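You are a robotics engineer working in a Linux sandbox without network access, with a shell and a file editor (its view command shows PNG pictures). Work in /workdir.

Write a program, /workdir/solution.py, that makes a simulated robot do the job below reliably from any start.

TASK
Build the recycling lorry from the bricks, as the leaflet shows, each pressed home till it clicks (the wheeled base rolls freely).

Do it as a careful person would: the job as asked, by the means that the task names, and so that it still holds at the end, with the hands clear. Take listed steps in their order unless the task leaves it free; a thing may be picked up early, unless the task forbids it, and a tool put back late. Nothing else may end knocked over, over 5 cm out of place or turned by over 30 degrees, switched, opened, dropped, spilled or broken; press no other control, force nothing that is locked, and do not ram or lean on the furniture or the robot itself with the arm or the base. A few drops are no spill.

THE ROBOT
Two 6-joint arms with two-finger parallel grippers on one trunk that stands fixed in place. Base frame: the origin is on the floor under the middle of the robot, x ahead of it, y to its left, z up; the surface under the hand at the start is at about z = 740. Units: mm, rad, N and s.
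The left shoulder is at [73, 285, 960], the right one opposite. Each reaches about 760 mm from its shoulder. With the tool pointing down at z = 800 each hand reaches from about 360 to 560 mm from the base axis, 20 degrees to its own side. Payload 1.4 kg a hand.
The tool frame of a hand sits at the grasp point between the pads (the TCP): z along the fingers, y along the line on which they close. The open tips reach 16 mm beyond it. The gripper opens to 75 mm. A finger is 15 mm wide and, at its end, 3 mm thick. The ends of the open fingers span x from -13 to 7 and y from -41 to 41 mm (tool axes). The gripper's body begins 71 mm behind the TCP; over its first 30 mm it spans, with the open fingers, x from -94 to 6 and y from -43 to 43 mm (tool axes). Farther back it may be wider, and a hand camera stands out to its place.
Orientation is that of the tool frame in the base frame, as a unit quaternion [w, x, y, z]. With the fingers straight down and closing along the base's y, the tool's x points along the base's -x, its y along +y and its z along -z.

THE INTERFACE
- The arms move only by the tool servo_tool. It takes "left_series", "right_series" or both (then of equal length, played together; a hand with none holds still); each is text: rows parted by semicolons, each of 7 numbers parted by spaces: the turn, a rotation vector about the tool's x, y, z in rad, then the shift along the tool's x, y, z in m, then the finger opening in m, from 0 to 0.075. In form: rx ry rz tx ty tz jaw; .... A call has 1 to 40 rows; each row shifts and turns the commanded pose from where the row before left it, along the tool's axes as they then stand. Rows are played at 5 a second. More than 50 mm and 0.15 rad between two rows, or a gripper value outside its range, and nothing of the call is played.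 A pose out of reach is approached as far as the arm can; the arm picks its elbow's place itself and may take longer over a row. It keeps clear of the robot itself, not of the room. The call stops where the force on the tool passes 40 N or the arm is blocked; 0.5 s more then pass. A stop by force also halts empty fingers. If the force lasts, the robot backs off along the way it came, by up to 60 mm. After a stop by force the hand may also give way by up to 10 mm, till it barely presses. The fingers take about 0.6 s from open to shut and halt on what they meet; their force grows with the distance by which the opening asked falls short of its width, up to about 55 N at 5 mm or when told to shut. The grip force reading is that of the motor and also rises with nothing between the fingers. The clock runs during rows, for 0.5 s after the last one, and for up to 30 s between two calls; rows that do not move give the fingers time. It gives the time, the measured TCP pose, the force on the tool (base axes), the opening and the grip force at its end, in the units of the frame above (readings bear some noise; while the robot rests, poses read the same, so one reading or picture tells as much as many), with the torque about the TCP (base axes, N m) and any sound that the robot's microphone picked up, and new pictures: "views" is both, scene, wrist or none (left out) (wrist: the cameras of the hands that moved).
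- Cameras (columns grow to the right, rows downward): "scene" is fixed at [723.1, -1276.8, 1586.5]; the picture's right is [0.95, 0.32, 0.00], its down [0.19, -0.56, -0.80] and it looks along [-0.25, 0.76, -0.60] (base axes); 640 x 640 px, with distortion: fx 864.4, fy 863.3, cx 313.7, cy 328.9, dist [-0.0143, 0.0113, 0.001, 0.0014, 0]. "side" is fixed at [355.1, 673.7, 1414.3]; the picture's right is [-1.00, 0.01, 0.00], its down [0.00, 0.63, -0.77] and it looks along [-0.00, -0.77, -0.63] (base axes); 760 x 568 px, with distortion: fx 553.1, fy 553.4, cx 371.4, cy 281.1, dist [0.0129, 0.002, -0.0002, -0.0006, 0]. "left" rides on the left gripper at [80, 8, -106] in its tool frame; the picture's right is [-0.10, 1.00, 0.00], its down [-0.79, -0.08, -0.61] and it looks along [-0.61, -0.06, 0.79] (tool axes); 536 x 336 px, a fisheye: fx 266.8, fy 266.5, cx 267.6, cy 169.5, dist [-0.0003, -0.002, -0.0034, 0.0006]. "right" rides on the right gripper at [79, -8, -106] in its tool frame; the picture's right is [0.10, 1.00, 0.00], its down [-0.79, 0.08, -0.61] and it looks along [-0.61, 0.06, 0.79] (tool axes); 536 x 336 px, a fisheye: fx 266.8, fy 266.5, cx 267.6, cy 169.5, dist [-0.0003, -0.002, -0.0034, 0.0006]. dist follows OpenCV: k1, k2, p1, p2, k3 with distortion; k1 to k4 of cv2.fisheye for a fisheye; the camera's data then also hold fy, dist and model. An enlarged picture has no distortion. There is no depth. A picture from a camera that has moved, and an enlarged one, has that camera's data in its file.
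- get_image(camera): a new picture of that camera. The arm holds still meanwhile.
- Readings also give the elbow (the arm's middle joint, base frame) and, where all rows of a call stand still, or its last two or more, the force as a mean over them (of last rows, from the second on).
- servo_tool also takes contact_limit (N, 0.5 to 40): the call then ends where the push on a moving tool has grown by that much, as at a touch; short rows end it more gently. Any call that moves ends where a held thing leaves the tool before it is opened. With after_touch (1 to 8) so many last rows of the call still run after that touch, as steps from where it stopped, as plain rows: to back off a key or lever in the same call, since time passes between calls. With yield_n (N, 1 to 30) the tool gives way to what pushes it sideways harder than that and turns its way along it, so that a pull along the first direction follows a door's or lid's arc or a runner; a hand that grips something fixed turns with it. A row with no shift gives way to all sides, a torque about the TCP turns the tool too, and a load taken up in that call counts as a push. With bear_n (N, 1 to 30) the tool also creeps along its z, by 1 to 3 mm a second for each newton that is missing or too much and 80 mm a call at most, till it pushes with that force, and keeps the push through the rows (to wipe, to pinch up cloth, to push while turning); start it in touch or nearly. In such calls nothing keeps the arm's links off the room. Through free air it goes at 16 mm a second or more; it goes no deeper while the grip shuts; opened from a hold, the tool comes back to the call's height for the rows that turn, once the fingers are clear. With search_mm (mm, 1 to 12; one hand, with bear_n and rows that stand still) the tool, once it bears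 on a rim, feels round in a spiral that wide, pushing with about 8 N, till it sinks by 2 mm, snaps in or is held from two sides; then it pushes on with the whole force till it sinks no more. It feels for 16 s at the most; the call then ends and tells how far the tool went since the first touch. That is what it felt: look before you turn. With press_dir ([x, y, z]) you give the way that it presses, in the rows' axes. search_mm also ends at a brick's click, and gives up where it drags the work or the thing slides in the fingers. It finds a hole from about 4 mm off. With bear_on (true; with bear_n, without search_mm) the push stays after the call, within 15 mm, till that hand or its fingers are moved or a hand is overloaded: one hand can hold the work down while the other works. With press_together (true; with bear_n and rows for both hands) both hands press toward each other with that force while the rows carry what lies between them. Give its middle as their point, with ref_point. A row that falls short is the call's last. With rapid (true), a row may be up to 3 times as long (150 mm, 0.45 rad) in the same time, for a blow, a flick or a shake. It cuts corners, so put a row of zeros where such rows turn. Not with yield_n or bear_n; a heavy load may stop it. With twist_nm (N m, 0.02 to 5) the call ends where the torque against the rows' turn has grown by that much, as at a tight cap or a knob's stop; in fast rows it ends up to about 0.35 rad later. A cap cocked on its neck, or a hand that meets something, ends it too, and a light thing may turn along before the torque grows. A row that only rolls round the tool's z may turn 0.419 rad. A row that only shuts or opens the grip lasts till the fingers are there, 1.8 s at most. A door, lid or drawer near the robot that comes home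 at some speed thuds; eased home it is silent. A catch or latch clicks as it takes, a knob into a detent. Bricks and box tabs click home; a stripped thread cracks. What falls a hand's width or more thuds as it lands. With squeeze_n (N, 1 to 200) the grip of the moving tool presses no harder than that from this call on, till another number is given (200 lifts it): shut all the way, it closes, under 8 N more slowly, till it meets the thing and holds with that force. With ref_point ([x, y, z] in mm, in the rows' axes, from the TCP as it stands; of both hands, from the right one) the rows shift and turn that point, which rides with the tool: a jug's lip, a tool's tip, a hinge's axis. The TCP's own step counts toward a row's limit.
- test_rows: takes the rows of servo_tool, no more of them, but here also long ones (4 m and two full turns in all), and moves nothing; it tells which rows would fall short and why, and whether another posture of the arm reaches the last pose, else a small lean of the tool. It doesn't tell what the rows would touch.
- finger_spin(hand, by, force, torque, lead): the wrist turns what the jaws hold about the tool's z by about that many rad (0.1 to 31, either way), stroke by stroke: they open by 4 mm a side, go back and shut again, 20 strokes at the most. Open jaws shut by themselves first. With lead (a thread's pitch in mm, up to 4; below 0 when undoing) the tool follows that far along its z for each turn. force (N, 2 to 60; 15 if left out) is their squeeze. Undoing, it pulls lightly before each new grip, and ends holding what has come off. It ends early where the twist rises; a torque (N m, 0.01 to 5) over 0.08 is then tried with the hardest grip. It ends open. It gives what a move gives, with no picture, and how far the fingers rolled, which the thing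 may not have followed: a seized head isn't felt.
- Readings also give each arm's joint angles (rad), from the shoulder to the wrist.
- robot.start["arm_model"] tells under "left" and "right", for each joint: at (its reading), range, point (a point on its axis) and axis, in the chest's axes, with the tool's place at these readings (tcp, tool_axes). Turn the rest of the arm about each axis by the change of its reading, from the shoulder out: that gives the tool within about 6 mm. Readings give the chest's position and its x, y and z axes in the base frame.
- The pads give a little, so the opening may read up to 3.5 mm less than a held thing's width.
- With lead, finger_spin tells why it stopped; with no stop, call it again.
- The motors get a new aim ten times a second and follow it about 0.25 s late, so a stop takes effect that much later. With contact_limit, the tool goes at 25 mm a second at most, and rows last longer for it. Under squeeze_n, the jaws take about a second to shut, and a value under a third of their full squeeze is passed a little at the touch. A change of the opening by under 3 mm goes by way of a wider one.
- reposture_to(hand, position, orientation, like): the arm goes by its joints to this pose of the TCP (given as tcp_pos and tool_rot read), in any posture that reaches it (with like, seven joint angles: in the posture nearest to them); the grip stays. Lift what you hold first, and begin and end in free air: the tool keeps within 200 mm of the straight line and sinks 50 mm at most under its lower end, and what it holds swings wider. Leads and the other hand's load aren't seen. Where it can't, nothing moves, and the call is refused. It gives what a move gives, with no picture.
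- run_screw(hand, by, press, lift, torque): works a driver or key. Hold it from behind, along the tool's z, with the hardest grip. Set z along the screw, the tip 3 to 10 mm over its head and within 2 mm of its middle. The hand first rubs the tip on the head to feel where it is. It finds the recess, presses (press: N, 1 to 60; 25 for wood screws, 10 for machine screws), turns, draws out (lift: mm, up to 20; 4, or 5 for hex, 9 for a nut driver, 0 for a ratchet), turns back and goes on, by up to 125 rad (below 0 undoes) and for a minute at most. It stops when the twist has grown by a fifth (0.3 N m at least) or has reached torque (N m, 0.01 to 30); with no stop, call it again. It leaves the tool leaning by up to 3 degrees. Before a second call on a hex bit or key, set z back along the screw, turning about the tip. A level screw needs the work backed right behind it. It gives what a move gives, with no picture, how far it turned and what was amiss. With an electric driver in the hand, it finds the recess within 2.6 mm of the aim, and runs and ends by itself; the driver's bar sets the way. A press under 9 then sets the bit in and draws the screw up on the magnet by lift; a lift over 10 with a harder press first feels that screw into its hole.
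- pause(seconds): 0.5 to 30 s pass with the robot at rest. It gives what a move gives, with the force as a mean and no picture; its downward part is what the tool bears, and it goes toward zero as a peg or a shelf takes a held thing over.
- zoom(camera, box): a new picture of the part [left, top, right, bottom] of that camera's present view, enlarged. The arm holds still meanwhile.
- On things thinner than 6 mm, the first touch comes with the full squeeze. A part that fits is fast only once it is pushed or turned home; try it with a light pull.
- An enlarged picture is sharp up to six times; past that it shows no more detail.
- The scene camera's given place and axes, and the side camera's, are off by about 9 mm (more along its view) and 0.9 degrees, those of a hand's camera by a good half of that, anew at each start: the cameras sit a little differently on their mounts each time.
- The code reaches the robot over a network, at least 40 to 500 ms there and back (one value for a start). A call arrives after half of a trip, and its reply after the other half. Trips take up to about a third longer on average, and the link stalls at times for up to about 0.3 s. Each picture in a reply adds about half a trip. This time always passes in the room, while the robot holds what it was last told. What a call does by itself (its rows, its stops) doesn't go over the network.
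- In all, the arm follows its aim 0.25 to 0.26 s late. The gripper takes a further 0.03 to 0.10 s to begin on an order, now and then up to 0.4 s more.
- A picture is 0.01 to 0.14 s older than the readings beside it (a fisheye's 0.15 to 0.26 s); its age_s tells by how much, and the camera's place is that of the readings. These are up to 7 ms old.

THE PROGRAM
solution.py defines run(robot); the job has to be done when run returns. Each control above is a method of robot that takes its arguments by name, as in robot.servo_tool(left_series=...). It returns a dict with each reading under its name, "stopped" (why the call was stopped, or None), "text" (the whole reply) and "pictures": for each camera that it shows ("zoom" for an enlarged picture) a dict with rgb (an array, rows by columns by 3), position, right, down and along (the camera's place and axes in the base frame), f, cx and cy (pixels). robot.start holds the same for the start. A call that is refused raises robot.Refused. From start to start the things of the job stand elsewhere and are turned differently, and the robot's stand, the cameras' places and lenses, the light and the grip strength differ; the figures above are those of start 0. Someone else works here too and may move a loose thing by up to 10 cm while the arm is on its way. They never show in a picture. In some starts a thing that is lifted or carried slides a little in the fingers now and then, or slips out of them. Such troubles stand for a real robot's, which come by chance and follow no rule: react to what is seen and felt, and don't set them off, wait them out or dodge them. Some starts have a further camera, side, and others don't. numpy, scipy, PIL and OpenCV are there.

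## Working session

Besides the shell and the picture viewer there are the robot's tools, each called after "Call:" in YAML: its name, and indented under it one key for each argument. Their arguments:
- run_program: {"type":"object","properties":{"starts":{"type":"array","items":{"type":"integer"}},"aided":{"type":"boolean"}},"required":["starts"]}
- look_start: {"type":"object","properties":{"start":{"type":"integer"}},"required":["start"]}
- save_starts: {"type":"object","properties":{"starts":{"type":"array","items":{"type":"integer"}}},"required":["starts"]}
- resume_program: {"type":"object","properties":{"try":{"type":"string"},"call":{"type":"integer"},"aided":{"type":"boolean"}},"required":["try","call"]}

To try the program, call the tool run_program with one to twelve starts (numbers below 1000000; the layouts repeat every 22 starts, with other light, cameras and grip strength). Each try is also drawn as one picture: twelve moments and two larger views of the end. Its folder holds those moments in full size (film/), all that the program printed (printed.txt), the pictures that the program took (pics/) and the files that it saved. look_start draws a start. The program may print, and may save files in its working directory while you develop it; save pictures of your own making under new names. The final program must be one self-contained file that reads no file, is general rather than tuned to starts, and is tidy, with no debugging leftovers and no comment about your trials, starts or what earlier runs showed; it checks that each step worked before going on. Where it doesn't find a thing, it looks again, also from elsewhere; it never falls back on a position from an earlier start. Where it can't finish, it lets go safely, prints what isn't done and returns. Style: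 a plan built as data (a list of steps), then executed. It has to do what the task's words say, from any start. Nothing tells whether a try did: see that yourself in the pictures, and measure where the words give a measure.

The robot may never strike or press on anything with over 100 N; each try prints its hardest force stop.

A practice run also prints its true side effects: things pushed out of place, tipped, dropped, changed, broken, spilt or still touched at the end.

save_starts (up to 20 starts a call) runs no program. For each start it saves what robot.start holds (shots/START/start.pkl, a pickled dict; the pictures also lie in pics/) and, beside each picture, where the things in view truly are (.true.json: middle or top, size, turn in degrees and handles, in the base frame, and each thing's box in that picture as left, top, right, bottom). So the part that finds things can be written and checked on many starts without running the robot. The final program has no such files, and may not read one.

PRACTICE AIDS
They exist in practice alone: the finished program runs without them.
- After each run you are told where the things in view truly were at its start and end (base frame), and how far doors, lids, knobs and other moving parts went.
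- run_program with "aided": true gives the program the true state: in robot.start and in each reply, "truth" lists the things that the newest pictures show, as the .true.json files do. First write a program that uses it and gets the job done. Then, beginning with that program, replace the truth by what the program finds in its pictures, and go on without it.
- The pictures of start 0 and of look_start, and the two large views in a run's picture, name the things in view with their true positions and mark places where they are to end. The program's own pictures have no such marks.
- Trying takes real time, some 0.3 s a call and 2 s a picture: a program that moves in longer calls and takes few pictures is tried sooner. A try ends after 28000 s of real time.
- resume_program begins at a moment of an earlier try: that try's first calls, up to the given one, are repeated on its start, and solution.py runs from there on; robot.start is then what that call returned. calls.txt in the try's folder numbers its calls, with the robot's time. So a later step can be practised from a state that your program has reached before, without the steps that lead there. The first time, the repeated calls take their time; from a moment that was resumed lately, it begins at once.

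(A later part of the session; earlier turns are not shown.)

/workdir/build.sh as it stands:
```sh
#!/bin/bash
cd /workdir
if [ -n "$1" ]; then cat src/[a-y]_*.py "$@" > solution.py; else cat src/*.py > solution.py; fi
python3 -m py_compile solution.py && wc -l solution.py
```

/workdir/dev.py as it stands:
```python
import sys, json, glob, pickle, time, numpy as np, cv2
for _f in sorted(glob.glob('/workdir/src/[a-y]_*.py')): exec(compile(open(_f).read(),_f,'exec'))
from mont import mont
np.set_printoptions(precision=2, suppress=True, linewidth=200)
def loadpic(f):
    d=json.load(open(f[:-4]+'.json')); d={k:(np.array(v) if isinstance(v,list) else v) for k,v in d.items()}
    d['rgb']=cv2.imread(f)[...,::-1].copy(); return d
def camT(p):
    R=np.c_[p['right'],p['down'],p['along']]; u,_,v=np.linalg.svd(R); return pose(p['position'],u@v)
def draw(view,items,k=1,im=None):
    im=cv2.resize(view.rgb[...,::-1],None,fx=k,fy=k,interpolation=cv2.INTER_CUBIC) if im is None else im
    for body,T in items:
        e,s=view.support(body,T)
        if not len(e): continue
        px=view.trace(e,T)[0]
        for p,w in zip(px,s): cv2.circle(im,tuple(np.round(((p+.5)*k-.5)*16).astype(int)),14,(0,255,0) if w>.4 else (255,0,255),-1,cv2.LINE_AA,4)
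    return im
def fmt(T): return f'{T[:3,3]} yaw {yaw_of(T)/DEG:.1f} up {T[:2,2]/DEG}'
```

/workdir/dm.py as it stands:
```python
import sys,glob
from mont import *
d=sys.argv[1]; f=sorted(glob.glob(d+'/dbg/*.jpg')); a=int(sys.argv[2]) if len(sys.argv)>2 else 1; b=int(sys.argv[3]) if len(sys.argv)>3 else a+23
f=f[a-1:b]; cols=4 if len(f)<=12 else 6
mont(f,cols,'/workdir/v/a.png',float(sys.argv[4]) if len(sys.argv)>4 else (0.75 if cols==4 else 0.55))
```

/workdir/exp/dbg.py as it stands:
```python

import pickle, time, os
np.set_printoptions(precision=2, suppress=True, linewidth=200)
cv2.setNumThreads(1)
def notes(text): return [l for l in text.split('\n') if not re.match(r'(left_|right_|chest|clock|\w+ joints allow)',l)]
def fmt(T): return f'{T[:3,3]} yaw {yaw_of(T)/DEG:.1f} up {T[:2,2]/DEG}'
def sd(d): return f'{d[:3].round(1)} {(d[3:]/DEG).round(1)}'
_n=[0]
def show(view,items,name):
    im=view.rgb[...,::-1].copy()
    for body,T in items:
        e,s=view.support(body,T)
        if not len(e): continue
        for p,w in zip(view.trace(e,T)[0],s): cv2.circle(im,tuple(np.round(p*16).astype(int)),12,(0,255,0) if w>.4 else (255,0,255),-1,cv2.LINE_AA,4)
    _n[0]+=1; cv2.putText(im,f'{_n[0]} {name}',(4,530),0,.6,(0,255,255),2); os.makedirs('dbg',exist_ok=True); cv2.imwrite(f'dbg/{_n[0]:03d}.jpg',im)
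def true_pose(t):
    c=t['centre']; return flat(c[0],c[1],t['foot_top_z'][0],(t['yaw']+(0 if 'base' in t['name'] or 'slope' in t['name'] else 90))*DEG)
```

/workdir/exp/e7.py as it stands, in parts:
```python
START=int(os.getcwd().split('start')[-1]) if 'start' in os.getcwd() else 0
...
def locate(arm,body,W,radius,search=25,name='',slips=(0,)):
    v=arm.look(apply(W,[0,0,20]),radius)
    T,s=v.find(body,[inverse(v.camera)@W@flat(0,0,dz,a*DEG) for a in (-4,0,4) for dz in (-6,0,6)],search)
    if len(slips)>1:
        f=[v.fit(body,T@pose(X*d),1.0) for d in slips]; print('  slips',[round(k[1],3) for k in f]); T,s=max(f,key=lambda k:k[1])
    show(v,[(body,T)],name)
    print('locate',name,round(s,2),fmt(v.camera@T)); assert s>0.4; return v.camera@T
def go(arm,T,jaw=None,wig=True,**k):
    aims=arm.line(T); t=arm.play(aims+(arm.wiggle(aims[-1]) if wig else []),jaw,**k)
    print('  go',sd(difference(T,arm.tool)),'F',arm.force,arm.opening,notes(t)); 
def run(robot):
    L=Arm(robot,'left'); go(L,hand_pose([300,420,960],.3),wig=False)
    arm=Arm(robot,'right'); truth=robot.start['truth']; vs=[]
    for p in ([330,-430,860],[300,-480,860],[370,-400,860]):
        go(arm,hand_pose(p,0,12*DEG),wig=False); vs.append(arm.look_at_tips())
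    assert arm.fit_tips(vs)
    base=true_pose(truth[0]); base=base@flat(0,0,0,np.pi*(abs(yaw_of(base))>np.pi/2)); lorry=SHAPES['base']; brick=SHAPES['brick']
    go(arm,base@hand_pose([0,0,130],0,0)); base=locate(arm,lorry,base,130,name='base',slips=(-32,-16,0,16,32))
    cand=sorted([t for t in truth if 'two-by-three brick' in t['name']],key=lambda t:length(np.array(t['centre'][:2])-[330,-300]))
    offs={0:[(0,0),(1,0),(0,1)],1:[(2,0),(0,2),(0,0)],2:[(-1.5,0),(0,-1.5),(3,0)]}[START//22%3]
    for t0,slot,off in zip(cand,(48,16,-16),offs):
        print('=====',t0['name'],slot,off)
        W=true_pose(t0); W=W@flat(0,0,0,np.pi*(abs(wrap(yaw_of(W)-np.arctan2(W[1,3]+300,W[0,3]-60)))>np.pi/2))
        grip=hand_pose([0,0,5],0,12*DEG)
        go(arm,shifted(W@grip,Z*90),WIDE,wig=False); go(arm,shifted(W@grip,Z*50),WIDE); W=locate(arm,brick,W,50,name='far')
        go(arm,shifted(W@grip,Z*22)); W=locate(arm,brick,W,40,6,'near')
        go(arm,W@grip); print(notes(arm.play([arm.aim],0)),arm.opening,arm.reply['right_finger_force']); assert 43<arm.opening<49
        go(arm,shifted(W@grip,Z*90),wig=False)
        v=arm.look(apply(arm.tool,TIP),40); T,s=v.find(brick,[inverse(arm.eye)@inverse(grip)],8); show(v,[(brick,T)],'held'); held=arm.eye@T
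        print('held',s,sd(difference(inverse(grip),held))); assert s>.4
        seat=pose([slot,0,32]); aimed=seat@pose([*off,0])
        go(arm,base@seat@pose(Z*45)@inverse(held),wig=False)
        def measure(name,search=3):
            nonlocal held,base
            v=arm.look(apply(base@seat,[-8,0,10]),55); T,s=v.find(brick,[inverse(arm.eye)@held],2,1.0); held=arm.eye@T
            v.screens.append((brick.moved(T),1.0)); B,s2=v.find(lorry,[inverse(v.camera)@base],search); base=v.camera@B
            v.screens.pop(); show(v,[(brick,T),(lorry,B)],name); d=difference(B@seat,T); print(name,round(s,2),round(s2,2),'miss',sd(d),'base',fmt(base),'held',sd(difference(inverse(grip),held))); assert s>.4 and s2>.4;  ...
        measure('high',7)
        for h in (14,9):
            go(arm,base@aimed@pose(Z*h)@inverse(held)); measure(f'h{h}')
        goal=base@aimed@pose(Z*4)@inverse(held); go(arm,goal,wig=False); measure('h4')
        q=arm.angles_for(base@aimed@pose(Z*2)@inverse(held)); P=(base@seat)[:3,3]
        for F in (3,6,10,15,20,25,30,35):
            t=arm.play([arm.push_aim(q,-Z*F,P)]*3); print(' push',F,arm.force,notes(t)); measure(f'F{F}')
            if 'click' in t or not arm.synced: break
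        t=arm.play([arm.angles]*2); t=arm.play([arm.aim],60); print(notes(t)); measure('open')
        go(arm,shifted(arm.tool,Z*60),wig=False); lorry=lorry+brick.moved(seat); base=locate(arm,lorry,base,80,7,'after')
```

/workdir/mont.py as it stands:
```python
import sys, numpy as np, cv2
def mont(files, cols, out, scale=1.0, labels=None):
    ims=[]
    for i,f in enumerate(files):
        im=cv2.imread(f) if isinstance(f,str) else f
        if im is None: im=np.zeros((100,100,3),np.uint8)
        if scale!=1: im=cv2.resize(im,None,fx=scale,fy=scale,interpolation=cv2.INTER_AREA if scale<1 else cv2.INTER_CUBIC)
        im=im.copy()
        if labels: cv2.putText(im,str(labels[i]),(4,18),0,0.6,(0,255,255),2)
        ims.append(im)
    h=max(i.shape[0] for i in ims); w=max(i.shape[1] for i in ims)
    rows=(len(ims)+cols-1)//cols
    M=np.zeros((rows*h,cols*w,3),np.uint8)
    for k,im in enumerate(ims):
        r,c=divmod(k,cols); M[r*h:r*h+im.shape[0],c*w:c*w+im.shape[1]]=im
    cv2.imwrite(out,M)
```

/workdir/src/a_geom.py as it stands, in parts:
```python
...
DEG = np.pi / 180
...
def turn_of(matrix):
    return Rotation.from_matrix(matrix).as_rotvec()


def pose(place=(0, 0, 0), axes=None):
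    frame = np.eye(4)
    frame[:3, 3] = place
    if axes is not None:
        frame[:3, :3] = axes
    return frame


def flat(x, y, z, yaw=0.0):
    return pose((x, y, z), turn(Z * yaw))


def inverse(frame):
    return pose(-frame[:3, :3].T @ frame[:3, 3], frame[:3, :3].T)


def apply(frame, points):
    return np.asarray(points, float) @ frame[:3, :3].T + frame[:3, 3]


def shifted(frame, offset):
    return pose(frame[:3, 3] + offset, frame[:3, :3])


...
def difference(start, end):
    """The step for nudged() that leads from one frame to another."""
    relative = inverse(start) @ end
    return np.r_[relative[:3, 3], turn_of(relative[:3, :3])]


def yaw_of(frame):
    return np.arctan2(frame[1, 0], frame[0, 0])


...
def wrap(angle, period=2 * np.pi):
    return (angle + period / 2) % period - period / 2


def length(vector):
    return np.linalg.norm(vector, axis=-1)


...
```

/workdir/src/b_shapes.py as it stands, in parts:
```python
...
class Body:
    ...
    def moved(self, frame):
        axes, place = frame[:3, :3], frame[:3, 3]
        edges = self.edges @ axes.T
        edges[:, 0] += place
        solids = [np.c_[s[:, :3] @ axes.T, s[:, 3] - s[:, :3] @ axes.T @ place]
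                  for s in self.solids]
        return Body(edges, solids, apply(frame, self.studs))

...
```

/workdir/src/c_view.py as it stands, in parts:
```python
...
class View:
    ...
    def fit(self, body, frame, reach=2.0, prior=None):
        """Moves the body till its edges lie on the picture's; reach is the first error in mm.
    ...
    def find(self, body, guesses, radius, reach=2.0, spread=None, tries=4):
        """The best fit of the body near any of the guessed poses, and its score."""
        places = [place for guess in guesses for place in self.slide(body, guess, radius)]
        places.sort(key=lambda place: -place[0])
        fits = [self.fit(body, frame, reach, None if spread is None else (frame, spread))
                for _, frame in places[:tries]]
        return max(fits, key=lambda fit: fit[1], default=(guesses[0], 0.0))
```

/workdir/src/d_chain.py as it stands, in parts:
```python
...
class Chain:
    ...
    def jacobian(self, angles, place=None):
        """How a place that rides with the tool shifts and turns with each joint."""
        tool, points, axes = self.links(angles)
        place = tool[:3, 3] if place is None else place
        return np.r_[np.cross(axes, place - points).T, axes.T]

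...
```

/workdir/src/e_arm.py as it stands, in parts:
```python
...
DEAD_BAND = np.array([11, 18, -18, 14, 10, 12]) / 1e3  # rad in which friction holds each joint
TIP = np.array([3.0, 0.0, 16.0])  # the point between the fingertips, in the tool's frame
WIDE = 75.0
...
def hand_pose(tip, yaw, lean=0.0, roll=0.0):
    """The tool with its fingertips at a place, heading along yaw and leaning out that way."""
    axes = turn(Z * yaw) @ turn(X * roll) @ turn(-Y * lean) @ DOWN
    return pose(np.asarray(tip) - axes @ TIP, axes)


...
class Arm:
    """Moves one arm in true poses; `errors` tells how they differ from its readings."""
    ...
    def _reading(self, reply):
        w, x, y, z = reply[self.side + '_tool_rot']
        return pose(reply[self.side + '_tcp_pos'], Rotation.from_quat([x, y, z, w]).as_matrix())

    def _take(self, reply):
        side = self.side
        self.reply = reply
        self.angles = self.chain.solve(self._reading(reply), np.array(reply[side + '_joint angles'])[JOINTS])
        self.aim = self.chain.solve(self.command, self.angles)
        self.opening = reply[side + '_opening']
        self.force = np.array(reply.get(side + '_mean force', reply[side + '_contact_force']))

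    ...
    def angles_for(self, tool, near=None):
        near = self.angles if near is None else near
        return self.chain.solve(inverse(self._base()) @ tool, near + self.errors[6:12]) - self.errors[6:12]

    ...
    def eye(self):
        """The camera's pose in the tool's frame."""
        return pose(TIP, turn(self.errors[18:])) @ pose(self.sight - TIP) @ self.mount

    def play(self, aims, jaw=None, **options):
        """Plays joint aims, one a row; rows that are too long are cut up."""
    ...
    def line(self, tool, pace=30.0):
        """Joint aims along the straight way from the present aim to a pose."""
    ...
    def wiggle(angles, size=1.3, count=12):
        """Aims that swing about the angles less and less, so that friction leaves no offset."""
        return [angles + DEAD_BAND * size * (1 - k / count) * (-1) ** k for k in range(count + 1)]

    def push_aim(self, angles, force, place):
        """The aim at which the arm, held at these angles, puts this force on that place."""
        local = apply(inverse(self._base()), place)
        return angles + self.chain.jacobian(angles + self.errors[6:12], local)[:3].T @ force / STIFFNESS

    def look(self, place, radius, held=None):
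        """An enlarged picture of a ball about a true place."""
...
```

Call:
run_program:
  starts: [0]
  aided: true

```text
start 0: the program crashed; ended at 57 s after 47 calls; force stops 0; side effects: none; picture: runs/012_start0/film.png
truly, at the start (base frame, mm): dark grey wheeled base middle [448.0, -276.0, 767.0], turned -108.0 degrees; blue two-by-three brick middle [333.0, 296.0, 752.0], turned 35.0 degrees; yellow two-by-three brick middle [294.0, -305.0, 761.0], turned -124.0 degrees; red two-by-three brick middle [349.0, -89.0, 761.0], turned 79.0 degrees; green two-by-three brick middle [356.0, 92.0, 761.0], turned -116.0 degrees; black two-by-three brick middle [289.0, 175.0, 761.0], turned 54.0 degrees; white two-by-three brick middle [508.0, -99.0, 761.0], turned 15.0 degrees; blue two-by-three brick middle [513.0, 25.0, 761.0], turned 54.0 degrees; yellow two-by-three brick middle [297.0, 21.0, 761.0], turned -91.0 degrees; red two-by-three brick middle [406.0, 23.0, 761.0], turned 96.0 degrees; green two-by-three brick middle [465.0, 102.0, 761.0], turned -166.0 degrees; orange two-by-three sloped brick middle [293.0, -656.0, 752.0], turned 120.0 degrees; light blue two-by-three brick middle [250.0, -151.0, 760.0], turned -80.0 degrees; grey two-by-three building tile middle [383.0, -663.0, 743.0], turned -58.0 degrees; grey two-by-three building tile middle [406.0, -485.0, 752.0], turned 87.0 degrees; grey two-by-three building tile middle [220.0, -564.0, 748.0], turned 108.0 degrees
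truly, at the end (base frame, mm): dark grey wheeled base middle [449.0, -273.0, 767.0], turned -108.0 degrees; blue two-by-three brick middle [333.0, 296.0, 752.0], turned 35.0 degrees; yellow two-by-three brick middle [464.0, -229.0, 797.0], turned -18.0 degrees; red two-by-three brick middle [349.0, -89.0, 761.0], turned 79.0 degrees; green two-by-three brick middle [356.0, 92.0, 761.0], turned -116.0 degrees; black two-by-three brick middle [289.0, 175.0, 761.0], turned 54.0 degrees; white two-by-three brick middle [508.0, -99.0, 761.0], turned 15.0 degrees; blue two-by-three brick middle [513.0, 25.0, 761.0], turned 54.0 degrees; yellow two-by-three brick middle [297.0, 21.0, 761.0], turned -91.0 degrees; red two-by-three brick middle [406.0, 23.0, 761.0], turned 96.0 degrees; green two-by-three brick middle [465.0, 102.0, 761.0], turned -166.0 degrees; orange two-by-three sloped brick middle [293.0, -656.0, 752.0], turned 120.0 degrees; light blue two-by-three brick middle [250.0, -151.0, 760.0], turned -80.0 degrees; grey two-by-three building tile middle [383.0, -663.0, 743.0], turned -58.0 degrees; grey two-by-three building tile middle [406.0, -485.0, 752.0], turned 87.0 degrees; grey two-by-three building tile middle [220.0, -564.0, 748.0], turned 108.0 degrees
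.8  4.7] [ 0.  -0.  -0.1] base [ 449.22 -269.95  747.47] yaw 71.5 up [-1.89 -0.29] held [-0.2 -0.1 -2.2] [-0.3 -3.6 -0.4]
 push 6 [-1.01 -0.52  5.54] []
F6 0.85 0.82 miss [-1.3 -0.8  4.7] [-0.  -0.1 -0.1] base [ 449.53 -269.17  747.1 ] yaw 71.5 up [-1.88 -0.27] held [-0.2 -0.1 -2.2] [-0.3 -3.6 -0.4]
 push 10 [ 0.06  0.05 10.25] []
F10 0.85 0.8 miss [-1.4 -0.8  4.7] [-0.  -0.3 -0. ] base [ 449.49 -268.1   746.24] yaw 71.6 up [-1.71 -0.35] held [-0.2 -0.1 -2.1] [-0.2 -3.6 -0.3]
 push 15 [-0.23 -0.05 13.84] []
F15 0.84 0.81 miss [-1.4 -0.8  4.7] [-0.  -0.2 -0. ] base [ 449.09 -268.46  745.25] yaw 71.6 up [-1.67 -0.4 ] held [-0.2 -0.1 -2.2] [-0.2 -3.6 -0.3]
 push 20 [ 0.51  0.02 18.84] []
F20 0.84 0.81 miss [-1.4 -0.9  4.7] [-0.1 -0.4 -0.1] base [ 448.95 -267.67  744.39] yaw 71.5 up [-1.51 -0.41] held [-0.2 -0.1 -2.1] [-0.4 -3.6 -0.4]
 push 25 [-0.15  0.54 23.09] []
F25 0.85 0.82 miss [-1.4 -0.8  4.6] [-0.  -0.6  0. ] base [ 447.66 -268.24  743.13] yaw 71.5 up [-1.2  -0.37] held [-0.2 -0.1 -2.1] [-0.2 -3.6 -0.3]
 push 30 [ 0.98  0.75 26.92] []
F30 0.84 0.82 miss [-1.4 -0.9  4.6] [-0.1 -0.6  0. ] base [ 445.89 -268.44  741.6 ] yaw 71.4 up [-0.91 -0.39] held [-0.2 -0.1 -2.2] [-0.3 -3.6 -0.4]
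 push 35 [ 0.93  0.01 29.86] []
F35 0.84 0.83 miss [-1.4 -0.9  4.5] [-0.2 -0.9  0.2] base [ 443.76 -268.2   737.33] yaw 71.4 up [-0.27 -0.26] held [-0.2 -0.1 -2.1] [-0.3 -3.7 -0.3]
[]
open 0.87 0.17 miss [ 2.5 -2.9 18.5] [-4.1 -2.7 -0.1] base [ 444.36 -271.14  735.91] yaw 71.7 up [2.58 0.14] held [-0.1 -0.  -2.2] [-0.1 -3.7 -0.3]
Traceback (most recent call last):
  File "solution.py", line 627, in run
    t=arm.play([arm.angles]*2); t=arm.play([arm.aim],60); print(notes(t)); measure('open')
                                                                           ~~~~~~~^^^^^^^^
  File "solution.py", line 618, in measure
    v.screens.pop(); show(v,[(brick,T),(lorry,B)],name); d=difference(B@seat,T); print(name,round(s,2),round(s2,2),'miss',sd(d),'base',fmt(base),'held',sd(difference(inverse(grip),held))); assert s>.4 and s2>.4; return d
                                                                                                                                                                                                    ^^^^^^^^^^^^^^
AssertionError
```

```bash
cd /workdir && head -22 runs/012_start0/printed.txt | cut -c1-200; tail -8 runs/012_start0/calls.txt | cut -c1-300; python3 dm.py runs/012_start0 1 17
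```

```text
  go [ 1.8 -2.1 -0.8] [-0.2 -0.1 -0.2] F [-3.1 -2.5 -2.4] 74.9 []
  go [-2.9 -2.2 -5.2] [ 0.6 -0.2  0.2] F [-1.2  1.2  1.4] 74.9 []
  go [-3.2 -3.4 -2.4] [ 0.9 -0.3  0.1] F [-1.4  1.9  0.7] 74.9 []
  go [ 2.1 -0.5 -0.5] [-0.3  0.1  0. ] F [-3.4  0.2  0.3] 74.9 []
tips [-2.45  0.11  6.56] [-0.02  0.21  0.02]
  go [0.4 0.4 1.1] [-0.1  0.2  0.2] F [-0.1  0.2 -0.4] 74.9 []
  slips [0.757, 0.76, 0.774, 0.679, 0.628]
locate base 0.77 [ 452.64 -273.41  747.84] yaw 71.4 up [-1.94 -0.02]
===== yellow two-by-three brick 48 (0, 0)
  go [ 1.4  0.4 -0.5] [-0.2  0.6 -0.6] F [ 2.3  1.2 -0.7] 74.9 []
  go [0.6 0.1 0.2] [-0.1  0.  -0.1] F [-1.1 -0.6  0. ] 74.9 []
locate far 0.9 [ 299.09 -306.29  748.6 ] yaw -34.6 up [-1.94  0.4 ]
  go [ 1.4 -0.5  0.8] [ 0.2  0.2 -0.1] F [0.9 0.3 0.4] 74.9 []
locate near 0.81 [ 298.37 -306.55  748.71] yaw -34.6 up [-1.98  0.26]
  go [0.6 0.9 0.9] [0.1 0.2 0.2] F [ 0.7  0.3 -0.3] 74.9 []
[] 46.8 55.2
  go [ 4.2 -0.3  3.9] [0.3 0.6 0. ] F [-0.4 -0.8 -2.2] 46.8 []
held 0.7422317804095896 [-0.3  0.1  0.9] [ 0.1 -0.2 -0. ]
  go [ 4.  -0.4 -2. ] [0.7 0.1 0.7] F [-5.3 -1.1 -0.4] 46.4 []
high 0.69 0.81 miss [-7.5 -2.2 42. ] [-2.  -0.6 -2.4] base [ 452.65 -269.93  747.98] yaw 72.5 up [-1.71 -0.41] held [-0.  -0.2 -3. ] [-0.8 -1.3 -0.6]
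  go [ 0.1 -0.6 -2.5] [0.2 0.1 0.2] F [-0.9 -1.1 -0.3] 46.4 []
h14 0.86 0.84 miss [ 0.4 -1.4 17. ] [ 0.6 -2.1  1.2] base [ 450.25 -271.04  748.35] yaw 71.4 up [-1.84 -0.1 ] held [-0.1 -0.1 -2.4] [-0.3 -3.3 -0.4]
40 51.1 s zoom
41 52.4 s servo_tool
42 52.4 s zoom
43 53.7 s servo_tool
44 53.7 s zoom
45 55.2 s servo_tool
46 56.6 s servo_tool
47 56.6 s zoom
```

View /workdir/v/a.png

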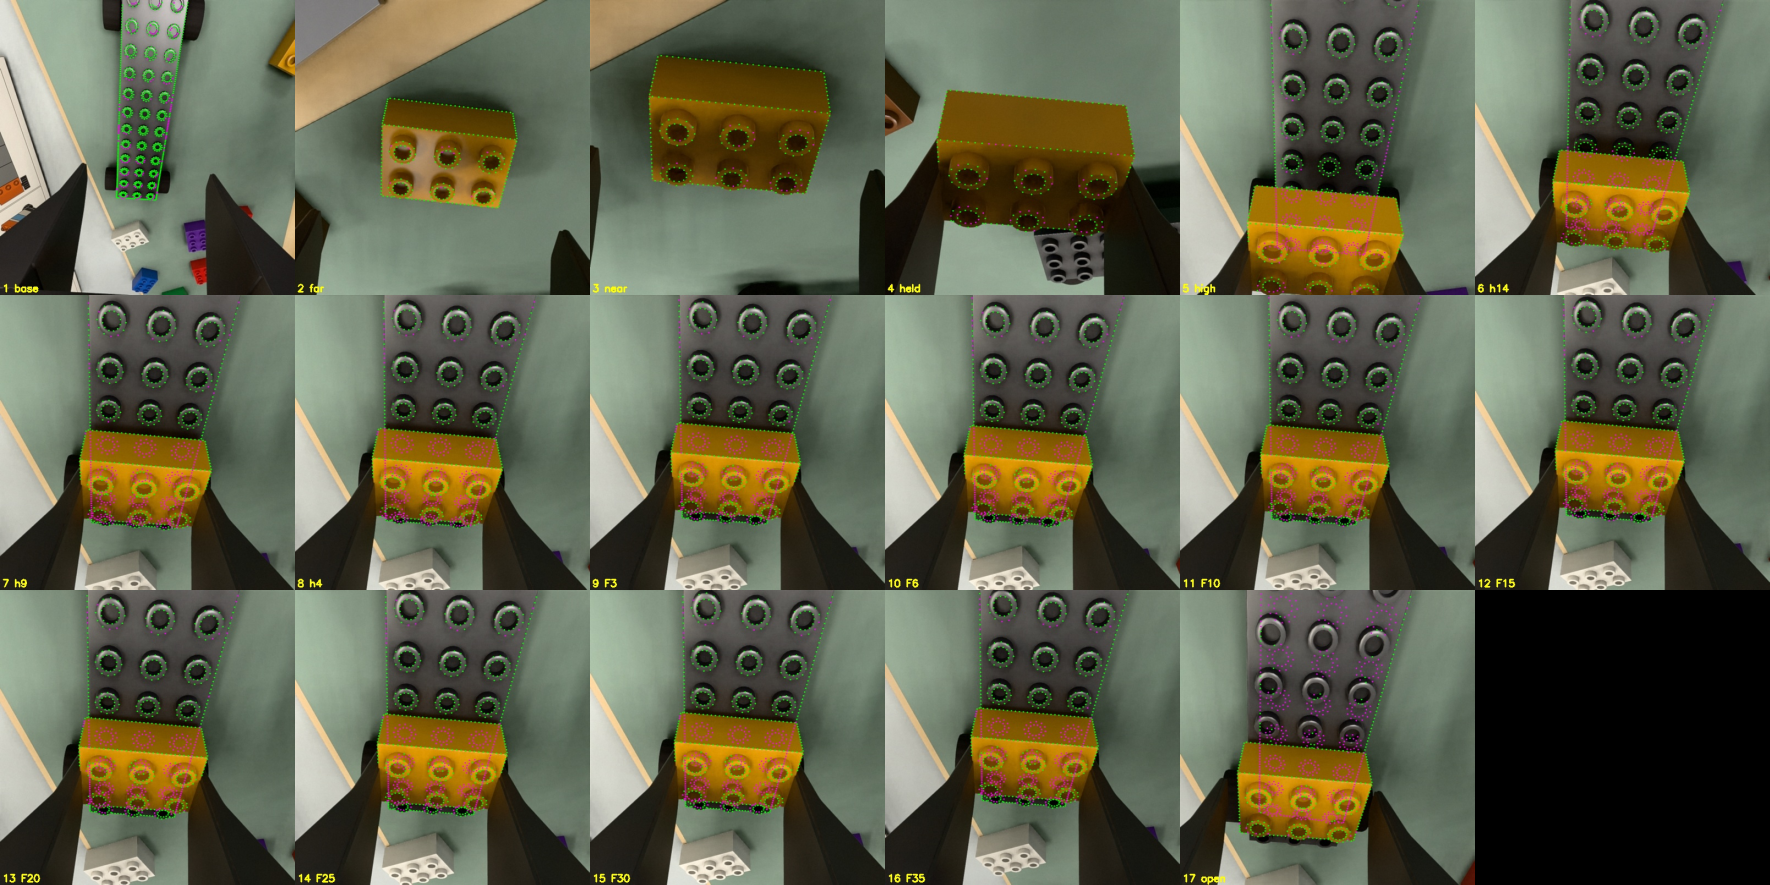

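```bash
cd /workdir && python3 - <<'E'
s=open('exp/e7.py').read()
head=s[:s.index("    cand=sorted")]
open('exp/head.py','w').write(head)
open('exp/e8.py','w').write(head+'''
    go(arm,base@hand_pose([40,0,32+25],0,12*DEG)); q0=arm.aim.copy(); log=[]
    v=arm.look(apply(base,[20,0,32]),55); T,s=v.find(lorry,[inverse(v.camera)@base],7); base=v.camera@T
    for j in range(6):
        for f in (*np.arange(0,2.01,.25),*np.arange(1.75,-2.01,-.25),*np.arange(-1.75,1.3,.25)):
            a=q0.copy(); a[j]+=f*abs(DEAD_BAND[j]); arm.play([a]*2)
            v=arm.look(apply(base,[20,0,32]),55); T,s=v.fit(lorry,inverse(v.camera)@base,2.5); base=v.camera@T
            log.append(dict(j=j,f=f,aim=arm.aim,q=arm.angles,qv=v.angles,T=T,s=s,cam=v.camera,J=arm.chain.jacobian(arm.angles,v.camera[:3,3]),F=arm.force,raw=arm.reply['right_joint angles']))
        arm.play(arm.wiggle(q0))
    pickle.dump(log,open('log.pkl','wb'))
''')
E
./build.sh exp/dbg.py exp/e8.py
```

```text
609 solution.py
```

Call:
run_program:
  starts: [0]
  aided: true

```text
start 0: the program ran to its end; ended at 287 s after 475 calls; force stops 0; side effects: none; picture: runs/013_start0/film.png
truly, at the start (base frame, mm): dark grey wheeled base middle [448.0, -276.0, 767.0], turned -108.0 degrees; blue two-by-three brick middle [333.0, 296.0, 752.0], turned 35.0 degrees; yellow two-by-three brick middle [294.0, -305.0, 761.0], turned -124.0 degrees; red two-by-three brick middle [349.0, -89.0, 761.0], turned 79.0 degrees; green two-by-three brick middle [356.0, 92.0, 761.0], turned -116.0 degrees; black two-by-three brick middle [289.0, 175.0, 761.0], turned 54.0 degrees; white two-by-three brick middle [508.0, -99.0, 761.0], turned 15.0 degrees; blue two-by-three brick middle [513.0,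 25.0, 761.0], turned 54.0 degrees; yellow two-by-three brick middle [297.0, 21.0, 761.0], turned -91.0 degrees; red two-by-three brick middle [406.0, 23.0, 761.0], turned 96.0 degrees; green two-by-three brick middle [465.0, 102.0, 761.0], turned -166.0 degrees; orange two-by-three sloped brick middle [293.0, -656.0, 752.0], turned 120.0 degrees; light blue two-by-three brick middle [250.0, -151.0, 760.0], turned -80.0 degrees; grey two-by-three building tile middle [383.0, -663.0, 743.0], turned -58.0 degrees; grey two-by-three building tile middle [406.0, -485.0, 752.0], turned 87.0 degrees; grey two-by-three building tile middle [220.0, -564.0, 748.0], turned 108.0 degrees
truly, at the end (base frame, mm): dark grey wheeled base middle [448.0, -276.0, 767.0], turned -108.0 degrees; blue two-by-three brick middle [333.0, 296.0, 752.0], turned 35.0 degrees; yellow two-by-three brick middle [294.0, -305.0, 761.0], turned -124.0 degrees; red two-by-three brick middle [349.0, -89.0, 761.0], turned 79.0 degrees; green two-by-three brick middle [356.0, 92.0, 761.0], turned -116.0 degrees; black two-by-three brick middle [289.0, 175.0, 761.0], turned 54.0 degrees; white two-by-three brick middle [508.0, -99.0, 761.0], turned 15.0 degrees; blue two-by-three brick middle [513.0, 25.0, 761.0], turned 54.0 degrees; yellow two-by-three brick middle [297.0, 21.0, 761.0], turned -91.0 degrees; red two-by-three brick middle [406.0, 23.0, 761.0], turned 96.0 degrees; green two-by-three brick middle [465.0, 102.0, 761.0], turned -166.0 degrees; orange two-by-three sloped brick middle [293.0, -656.0, 752.0], turned 120.0 degrees; light blue two-by-three brick middle [250.0, -151.0, 760.0], turned -80.0 degrees; grey two-by-three building tile middle [383.0, -663.0, 743.0], turned -58.0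 degrees; grey two-by-three building tile middle [406.0, -485.0, 752.0], turned 87.0 degrees; grey two-by-three building tile middle [220.0, -564.0, 748.0], turned 108.0 degrees
  go [ 1.8 -2.1 -0.8] [-0.2 -0.1 -0.2] F [-3.1 -2.5 -2.4] 74.9 []
  go [-2.9 -1.9 -4.8] [ 0.6 -0.2  0.2] F [-0.2  0.8  1.9] 74.9 []
  go [-2.2 -2.8 -2.2] [ 0.7 -0.1  0.3] F [-2.8  3.3  0.6] 74.9 []
  go [ 3.2 -0.1 -0.6] [-0.5 -0.1  0. ] F [-4.2  0.3 -1.8] 74.9 []
tips [-2.44  0.11  6.54] [-0.02  0.22  0.02]
  go [0.1 0.6 1.8] [-0.3  0.2 -0. ] F [ 0.6 -0.2  0.3] 74.9 []
  slips [0.749, 0.755, 0.768, 0.674, 0.624]
locate base 0.77 [ 452.82 -273.71  747.56] yaw 71.3 up [-2.02 -0.08]
  go [ 0.5 -0.1 -0.5] [-0.   0.1 -0. ] F [-1.4  0.4  0.5] 74.9 []
```

```bash
cd /workdir
cat > plot.py <<'E'
import numpy as np, cv2
def plot(series,title='',w=420,h=320,lines=True):
    im=np.full((h,w,3),255,np.uint8); xs=np.concatenate([np.asarray(s[0],float) for s in series]); ys=np.concatenate([np.asarray(s[1],float) for s in series])
    x0,x1,y0,y1=xs.min(),xs.max()+1e-9,ys.min(),ys.max()+1e-9
    P=lambda x,y:(int(45+(x-x0)/(x1-x0)*(w-55)),int(h-22-(y-y0)/(y1-y0)*(h-45)))
    for t in np.linspace(0,1,5):
        x=x0+t*(x1-x0); y=y0+t*(y1-y0); cv2.line(im,P(x,y0),P(x,y1),(225,)*3); cv2.line(im,P(x0,y),P(x1,y),(225,)*3)
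        cv2.putText(im,f'{x:.3g}',(P(x,y0)[0]-16,h-6),0,.4,(0,0,0)); cv2.putText(im,f'{y:.3g}',(2,P(x0,y)[1]+4),0,.4,(0,0,0))
    for s,c in zip(series,[(200,0,0),(0,0,220),(0,150,0),(150,0,150),(0,150,150),(0,0,0)]*3):
        p=[P(x,y) for x,y in zip(s[0],s[1])]
        for a in p: cv2.circle(im,a,2,c,-1)
        if lines:
            for a,b in zip(p,p[1:]): cv2.line(im,a,b,c,1,cv2.LINE_AA)
    cv2.putText(im,title,(50,14),0,.5,(0,0,0)); return im
E
cat > t8.py <<'E'
from dev import *
from plot import plot
log=pickle.load(open('runs/013_start0/log.pkl','rb')); ims=[]
for j in range(6):
    L=[l for l in log if l['j']==j]; l0=L[0]; B=l0['cam']@l0['T']; tr=[];rest=[]
    for l in L:
        C=B@inverse(l['T']); P=B[:3,3]+B[:3,:3]@[20,0,32]
        D=C@inverse(l0['cam']); d=np.r_[apply(D,P)-P,turn_of(D[:3,:3])]
        J=l0['J'].copy(); J[:3]+=np.cross(J[3:].T,P-l0['cam'][:3,3]).T
        oth=l['q']-l0['q']; oth[j]=0; d=d-J@oth; w=np.array([1,1,1,40,40,40])
        tr.append((J[:,j]*w)@(d*w)/((J[:,j]*w)@(J[:,j]*w))); rest.append(oth)
    a=np.array([l['aim'][j]-l0['aim'][j] for l in L])*1e3; q=np.array([l['q'][j]-l0['aim'][j] for l in L])*1e3
    ims.append(plot([(a,q),(a,np.array(tr)*1e3+q[0])],f'J{j+1} blue=read red=true lever {length(J[:3,j]):.0f}'))
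    print(j,np.abs(rest).max(0)*1e3,np.mean([l['s'] for l in L]))
mont(ims,3,'v/a.png')
E
python3 t8.py
```

```text
0 [0.   2.02 3.84 3.46 1.88 2.48] 0.718703720941802
1 [2.56 0.   6.38 6.52 4.22 1.69] 0.8031243425037253
2 [3.5  2.49 0.   4.31 2.38 3.1 ] 0.8124852223119056
3 [3.6  2.68 4.34 0.   3.67 1.98] 0.8117847787287907
4 [2.48 1.33 3.85 5.56 0.   4.06] 0.8037904283366527
5 [2.87 1.58 4.86 5.71 1.87 0.  ] 0.7951185924168782
```

View /workdir/v/a.png

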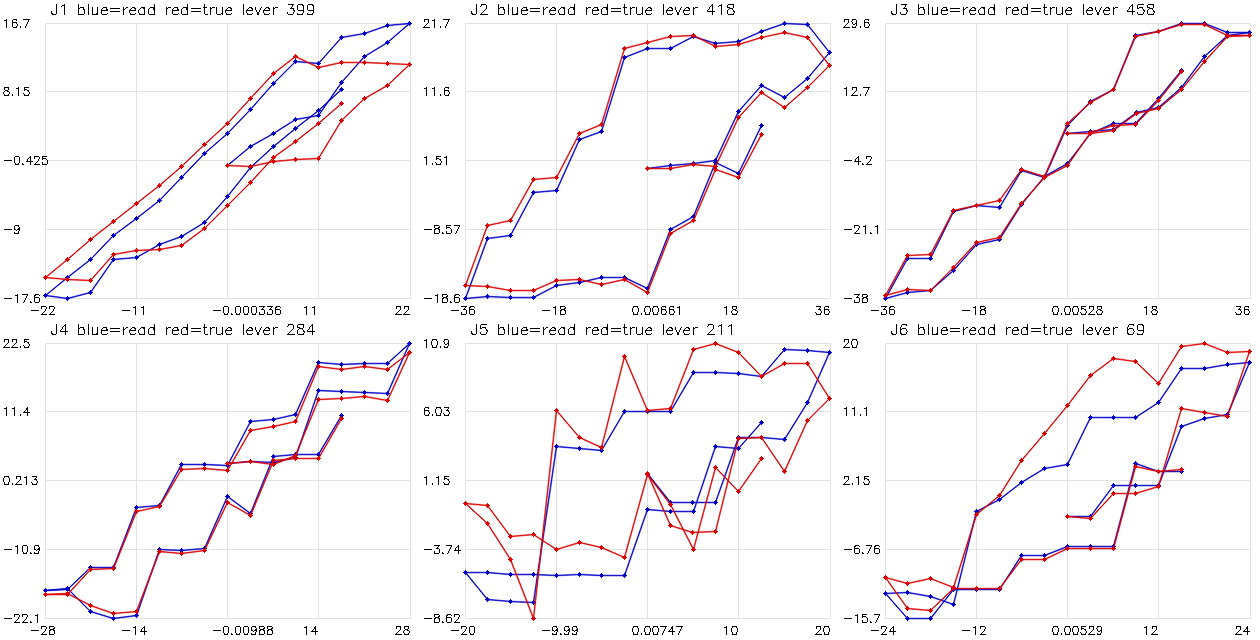

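```bash
cd /workdir
python3 - <<'E'
head=open('exp/head.py').read()
open('exp/e9.py','w').write(head+'''
    cand=sorted([t for t in truth if 'two-by-three brick' in t['name']],key=lambda t:length(np.array(t['centre'][:2])-[330,-300]))
    mode=START//22%3; rng=np.random.default_rng(START)
    for t0,slot in zip(cand,(48,0,-48)):
        print('=====',t0['name'],slot)
        W=true_pose(t0); W=W@flat(0,0,0,np.pi*(abs(wrap(yaw_of(W)-np.arctan2(W[1,3]+300,W[0,3]-60)))>np.pi/2))
        grip=hand_pose([0,0,5],0,12*DEG)
        go(arm,shifted(W@grip,Z*110),WIDE,wig=False); go(arm,shifted(W@grip,Z*50),WIDE); W=locate(arm,brick,W,50,name='far')
        go(arm,shifted(W@grip,Z*22)); W=locate(arm,brick,W,40,6,'near')
        go(arm,W@grip); arm.play([arm.aim],0); assert 43<arm.opening<49
        go(arm,shifted(W@grip,Z*90),wig=False)
        v=arm.look(apply(arm.tool,TIP),40); T,s=v.find(brick,[inverse(arm.eye)@inverse(grip)],8); show(v,[(brick,T)],'held'); held=arm.eye@T
        print('held',s,sd(difference(inverse(grip),held))); assert s>.4
        seat=pose([slot,0,32])
        go(arm,base@seat@pose(Z*45)@inverse(held),wig=False)
        def measure(name,search=3,keep=True):
            nonlocal held,base
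            v=arm.look(apply(base@seat,[-8,0,10]),55); T,s=v.find(brick,[inverse(arm.eye)@held],2,1.0,tries=1); held=arm.eye@T
            v.screens.append((brick.moved(T),1.0)); B,s2=v.find(lorry,[inverse(v.camera)@base@pose(Z*z) for z in (0,-4,4)],search,tries=2)
            v.screens.pop(); show(v,[(brick,T),(lorry,B)],name); d=difference(B@seat,T); print('M',name,round(s,2),round(s2,2),'miss',d[:3].round(2),(d[3:]/DEG).round(1),'base',(v.camera@B)[:3,3].round(1),'F',arm.force.round(0))
            if keep: base=v.camera@B
            assert s>.4 and s2>.4; return d
        def quiet(T,wig=True):
            aims=arm.line(T); return arm.play(aims+(arm.wiggle(aims[-1]) if wig else []))
        measure('high',7); quiet(base@seat@pose(Z*14)@inverse(held)); measure('h14',5); t=''
        for k in range(14):
            aimed=seat@pose([*rng.uniform(-1,1,2)*(0.5,0.5,2)[mode],0])
            quiet(base@aimed@pose(Z*9)@inverse(held)); measure('hover',6)
            q=arm.angles_for(base@aimed@pose(Z*4)@inverse(held)); P=(base@seat)[:3,3]
            if mode<2:
                t=arm.play([q,q,arm.push_aim(q,-Z*4,P)]+[arm.push_aim(q,-Z*8,P)]*2); d=measure('touch',5,False); print(notes(t))
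                if d[2]<4 and (mode==1 or k>9):
                    for F in (12,16,20,25,30,35):
                        if 'click' in t: break
                        t=arm.play([arm.push_aim(q,-Z*F,P)]*3); print(notes(t)); measure(f'F{F}',5,False)
            else:
                arm.play([q,q]); measure('touch',5,False); down=-arm.command[2,:3]
                r=robot.servo_tool(right_series='0 0 0 0 0 0 0;0 0 0 0 0 0 0',bear_n=25,search_mm=4,press_dir=[float(c) for c in down]); t=r['text']; print(notes(t))
                arm.command=arm._reading(r); arm._take(r); measure('searched',7,False)
                w=Rotation.from_matrix(arm.command[:3,:3]).as_quat()
                if 'click' not in t:
                    goal=shifted(arm.command,Z*25); r=robot.reposture_to(hand='right',position=list(goal[:3,3]),orientation=[w[3],*w[:3]]); arm.command=goal; arm._take(r); print(notes(r['text']))
            if 'click' in t: break
        if mode<2: arm.play([q]*2)
        t=arm.play([arm.aim],60); print(notes(t)); measure('open',7)
        go(arm,shifted(arm.tool,Z*70),wig=False); lorry=lorry+brick.moved(seat); base=locate(arm,lorry,base,80,7,'after')
        if mode==2: break
''')
E
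./build.sh exp/dbg.py exp/e9.py
```

```text
646 solution.py
```

Call:
run_program:
  starts: [0,22,44]
  aided: true

```text
start 0: the program crashed; ended at 9 s after 9 calls; force stops 0; side effects: none; picture: runs/014_start0/film.png
truly, at the start (base frame, mm): dark grey wheeled base middle [448.0, -276.0, 767.0], turned -108.0 degrees; blue two-by-three brick middle [333.0, 296.0, 752.0], turned 35.0 degrees; yellow two-by-three brick middle [294.0, -305.0, 761.0], turned -124.0 degrees; red two-by-three brick middle [349.0, -89.0, 761.0], turned 79.0 degrees; green two-by-three brick middle [356.0, 92.0, 761.0], turned -116.0 degrees; black two-by-three brick middle [289.0, 175.0, 761.0], turned 54.0 degrees; white two-by-three brick middle [508.0, -99.0, 761.0], turned 15.0 degrees; blue two-by-three brick middle [513.0, 25.0, 761.0], turned 54.0 degrees; yellow two-by-three brick middle [297.0, 21.0, 761.0], turned -91.0 degrees; red two-by-three brick middle [406.0, 23.0, 761.0], turned 96.0 degrees; green two-by-three brick middle [465.0, 102.0, 761.0], turned -166.0 degrees; orange two-by-three sloped brick middle [293.0, -656.0, 752.0], turned 120.0 degrees; light blue two-by-three brick middle [250.0, -151.0, 760.0], turned -80.0 degrees; grey two-by-three building tile middle [383.0, -663.0, 743.0], turned -58.0 degrees; grey two-by-three building tile middle [406.0, -485.0, 752.0], turned 87.0 degrees; grey two-by-three building tile middle [220.0, -564.0, 748.0], turned 108.0 degrees
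truly, at the end (base frame, mm): dark grey wheeled base middle [448.0, -276.0, 767.0], turned -108.0 degrees; blue two-by-three brick middle [333.0, 296.0, 752.0], turned 35.0 degrees; yellow two-by-three brick middle [294.0, -305.0, 761.0], turned -124.0 degrees; red two-by-three brick middle [349.0, -89.0, 761.0], turned 79.0 degrees; green two-by-three brick middle [356.0, 92.0, 761.0], turned -116.0 degrees; black two-by-three brick middle [289.0, 175.0, 761.0], turned 54.0 degrees; white two-by-three brick middle [508.0, -99.0, 761.0], turned 15.0 degrees; blue two-by-three brick middle [513.0, 25.0, 761.0], turned 54.0 degrees; yellow two-by-three brick middle [297.0, 21.0, 761.0], turned -91.0 degrees; red two-by-three brick middle [406.0, 23.0, 761.0], turned 96.0 degrees; green two-by-three brick middle [465.0, 102.0, 761.0], turned -166.0 degrees; orange two-by-three sloped brick middle [293.0, -656.0, 752.0], turned 120.0 degrees; light blue two-by-three brick middle [250.0, -151.0, 760.0], turned -80.0 degrees; grey two-by-three building tile middle [383.0, -663.0, 743.0], turned -58.0 degrees; grey two-by-three building tile middle [406.0, -485.0, 752.0], turned 87.0 degrees; grey two-by-three building tile middle [220.0, -564.0, 748.0], turned 108.0 degrees
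  go [ 1.9 -2.9 -0.6] [-0.2 -0.1 -0.3] F [-2.9 -2.6 -2.3] 74.9 []
  go [-3.9 -1.8 -5.2] [ 0.6 -0.3  0.2] F [-1.9  1.8  1.2] 74.9 []
  go [-3.7 -3.2 -2.9] [ 0.9 -0.4  0.1] F [-1.1  1.9  1.4] 74.9 []
  go [ 3.5  0.4 -0. ] [-0.5  0.2 -0.1] F [-4.5  0.8 -0.5] 74.9 []
tips [-15.17  -4.38  22.81] [ 0.1  -4.48 -0.56]
Traceback (most recent call last):
  File "solution.py", line 597, in run
    assert arm.fit_tips(vs)
           ~~~~~~~~~~~~^^^^
AssertionError

start 22: the program crashed; ended at 9 s after 9 calls; force stops 0; side effects: none; picture: runs/014_start22/film.png
truly, at the start (base frame, mm): dark grey wheeled base middle [448.0, -276.0, 767.0], turned -108.0 degrees; blue two-by-three brick middle [333.0, 296.0, 752.0], turned 35.0 degrees; yellow two-by-three brick middle [294.0, -305.0, 761.0], turned -124.0 degrees; red two-by-three brick middle [349.0, -89.0, 761.0], turned 79.0 degrees; green two-by-three brick middle [356.0, 92.0, 761.0], turned -116.0 degrees; black two-by-three brick middle [289.0, 175.0, 761.0], turned 54.0 degrees; white two-by-three brick middle [508.0, -99.0, 761.0], turned 15.0 degrees; blue two-by-three brick middle [513.0, 25.0, 761.0], turned 54.0 degrees; yellow two-by-three brick middle [297.0, 21.0, 761.0], turned -91.0 degrees; red two-by-three brick middle [406.0, 23.0, 761.0], turned 96.0 degrees; green two-by-three brick middle [465.0, 102.0, 761.0], turned -166.0 degrees; orange two-by-three sloped brick middle [293.0, -656.0, 752.0], turned 120.0 degrees; light blue two-by-three brick middle [250.0, -151.0, 760.0], turned -80.0 degrees; grey two-by-three building tile middle [382.0, -663.0, 743.0], turned -58.0 degrees; grey two-by-three building tile middle [406.0, -485.0, 752.0], turned 87.0 degrees; grey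 two-by-three building tile middle [220.0, -564.0, 748.0], turned 108.0 degrees
truly, at the end (base frame, mm): dark grey wheeled base middle [448.0, -276.0, 767.0], turned -108.0 degrees; blue two-by-three brick middle [333.0, 296.0, 752.0], turned 35.0 degrees; yellow two-by-three brick middle [294.0, -305.0, 761.0], turned -124.0 degrees; red two-by-three brick middle [349.0, -89.0, 761.0], turned 79.0 degrees; green two-by-three brick middle [356.0, 92.0, 761.0], turned -116.0 degrees; black two-by-three brick middle [289.0, 175.0, 761.0], turned 54.0 degrees; white two-by-three brick middle [508.0, -99.0, 761.0], turned 15.0 degrees; blue two-by-three brick middle [513.0, 25.0, 761.0], turned 54.0 degrees; yellow two-by-three brick middle [297.0, 21.0, 761.0], turned -91.0 degrees; red two-by-three brick middle [406.0, 23.0, 761.0], turned 96.0 degrees; green two-by-three brick middle [465.0, 102.0, 761.0], turned -166.0 degrees; orange two-by-three sloped brick middle [293.0, -656.0, 752.0], turned 120.0 degrees; light blue two-by-three brick middle [250.0, -151.0, 760.0], turned -80.0 degrees; grey two-by-three building tile middle [382.0, -663.0, 743.0], turned -58.0 degrees; grey two-by-three building tile middle [406.0, -485.0, 752.0], turned 87.0 degrees; grey two-by-three building tile middle [220.0, -564.0, 748.0], turned 108.0 degrees
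  go [ 5.7 -1.   1. ] [-0.3  0.6  0.6] F [-3.  -0.7 -1.4] 74.9 []
  go [-2.7 -0.2 -4.1] [ 0.6 -0.4  0.3] F [0.  0.7 1.8] 74.9 []
  go [-2.7  1.8 -2.9] [ 0.6 -0.3  0.3] F [ 0.8  1.5 -0.1] 74.9 []
  go [ 0.2  0.8 -2.7] [-0.2 -0.5  0. ] F [-2.4 -0.5  1.2] 74.9 []
tips [-16.45  -4.77  21.02] [ 0.07 -5.42 -0.78]
Traceback (most recent call last):
  File "solution.py", line 597, in run
    assert arm.fit_tips(vs)
           ~~~~~~~~~~~~^^^^
AssertionError

start 44: the program crashed; ended at 1 s after 2 calls; force stops 0; side effects: none; picture: runs/014_start44/film.png
truly, at the start (base frame, mm): dark grey wheeled base middle [448.0, -276.0, 767.0], turned -108.0 degrees; blue two-by-three brick middle [333.0, 296.0, 752.0], turned 35.0 degrees; yellow two-by-three brick middle [294.0, -305.0, 761.0], turned -124.0 degrees; red two-by-three brick middle [349.0, -89.0, 761.0], turned 79.0 degrees; green two-by-three brick middle [356.0, 92.0, 761.0], turned -116.0 degrees; black two-by-three brick middle [289.0, 175.0, 761.0], turned 54.0 degrees; white two-by-three brick middle [508.0, -99.0, 761.0], turned 15.0 degrees; blue two-by-three brick middle [513.0, 25.0, 761.0], turned 54.0 degrees; yellow two-by-three brick middle [297.0, 21.0, 761.0], turned -91.0 degrees; red two-by-three brick middle [406.0, 23.0, 761.0], turned 96.0 degrees; green two-by-three brick middle [465.0, 102.0, 761.0], turned -166.0 degrees; orange two-by-three sloped brick middle [293.0, -656.0, 752.0], turned 120.0 degrees; light blue two-by-three brick middle [250.0, -151.0, 760.0], turned -80.0 degrees; grey two-by-three building tile middle [382.0, -663.0, 743.0], turned -58.0 degrees; grey two-by-three building tile middle [406.0, -485.0, 752.0], turned 87.0 degrees; grey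 two-by-three building tile middle [220.0, -564.0, 748.0], turned 108.0 degrees
truly, at the end (base frame, mm): dark grey wheeled base middle [448.0, -276.0, 767.0], turned -108.0 degrees; blue two-by-three brick middle [333.0, 296.0, 752.0], turned 35.0 degrees; yellow two-by-three brick middle [294.0, -305.0, 761.0], turned -124.0 degrees; red two-by-three brick middle [349.0, -89.0, 761.0], turned 79.0 degrees; green two-by-three brick middle [356.0, 92.0, 761.0], turned -116.0 degrees; black two-by-three brick middle [289.0, 175.0, 761.0], turned 54.0 degrees; white two-by-three brick middle [508.0, -99.0, 761.0], turned 15.0 degrees; blue two-by-three brick middle [513.0, 25.0, 761.0], turned 54.0 degrees; yellow two-by-three brick middle [297.0, 21.0, 761.0], turned -91.0 degrees; red two-by-three brick middle [406.0, 23.0, 761.0], turned 96.0 degrees; green two-by-three brick middle [465.0, 102.0, 761.0], turned -166.0 degrees; orange two-by-three sloped brick middle [293.0, -656.0, 752.0], turned 120.0 degrees; light blue two-by-three brick middle [250.0, -151.0, 760.0], turned -80.0 degrees; grey two-by-three building tile middle [382.0, -663.0, 743.0], turned -58.0 degrees; grey two-by-three building tile middle [406.0, -485.0, 752.0], turned 87.0 degrees; grey two-by-three building tile middle [220.0, -564.0, 748.0], turned 108.0 degrees
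Traceback (most recent call last):
  File "solution.py", line 593, in run
    L=Arm(robot,'left'); go(L,hand_pose([300,420,960],.3),wig=False)
                         ~~^^^^^^^^^^^^^^^^^^^^^^^^^^^^^^^^^^^^^^^^^
  File "solution.py", line 590, in go
    aims=arm.line(T); t=arm.play(aims+(arm.wiggle(aims[-1]) if wig else []),jaw,**k)
                        ~~~~~~~~^^^^^^^^^^^^^^^^^^^^^^^^^^^^^^^^^^^^^^^^^^^^^^^^^^^^
  File "solution.py", line 482, in play
    reply = self.robot.servo_tool(**{self.side + '_series': rows}, **options)
Refused: 0.0751 is not a number from 0 to 0.075
```

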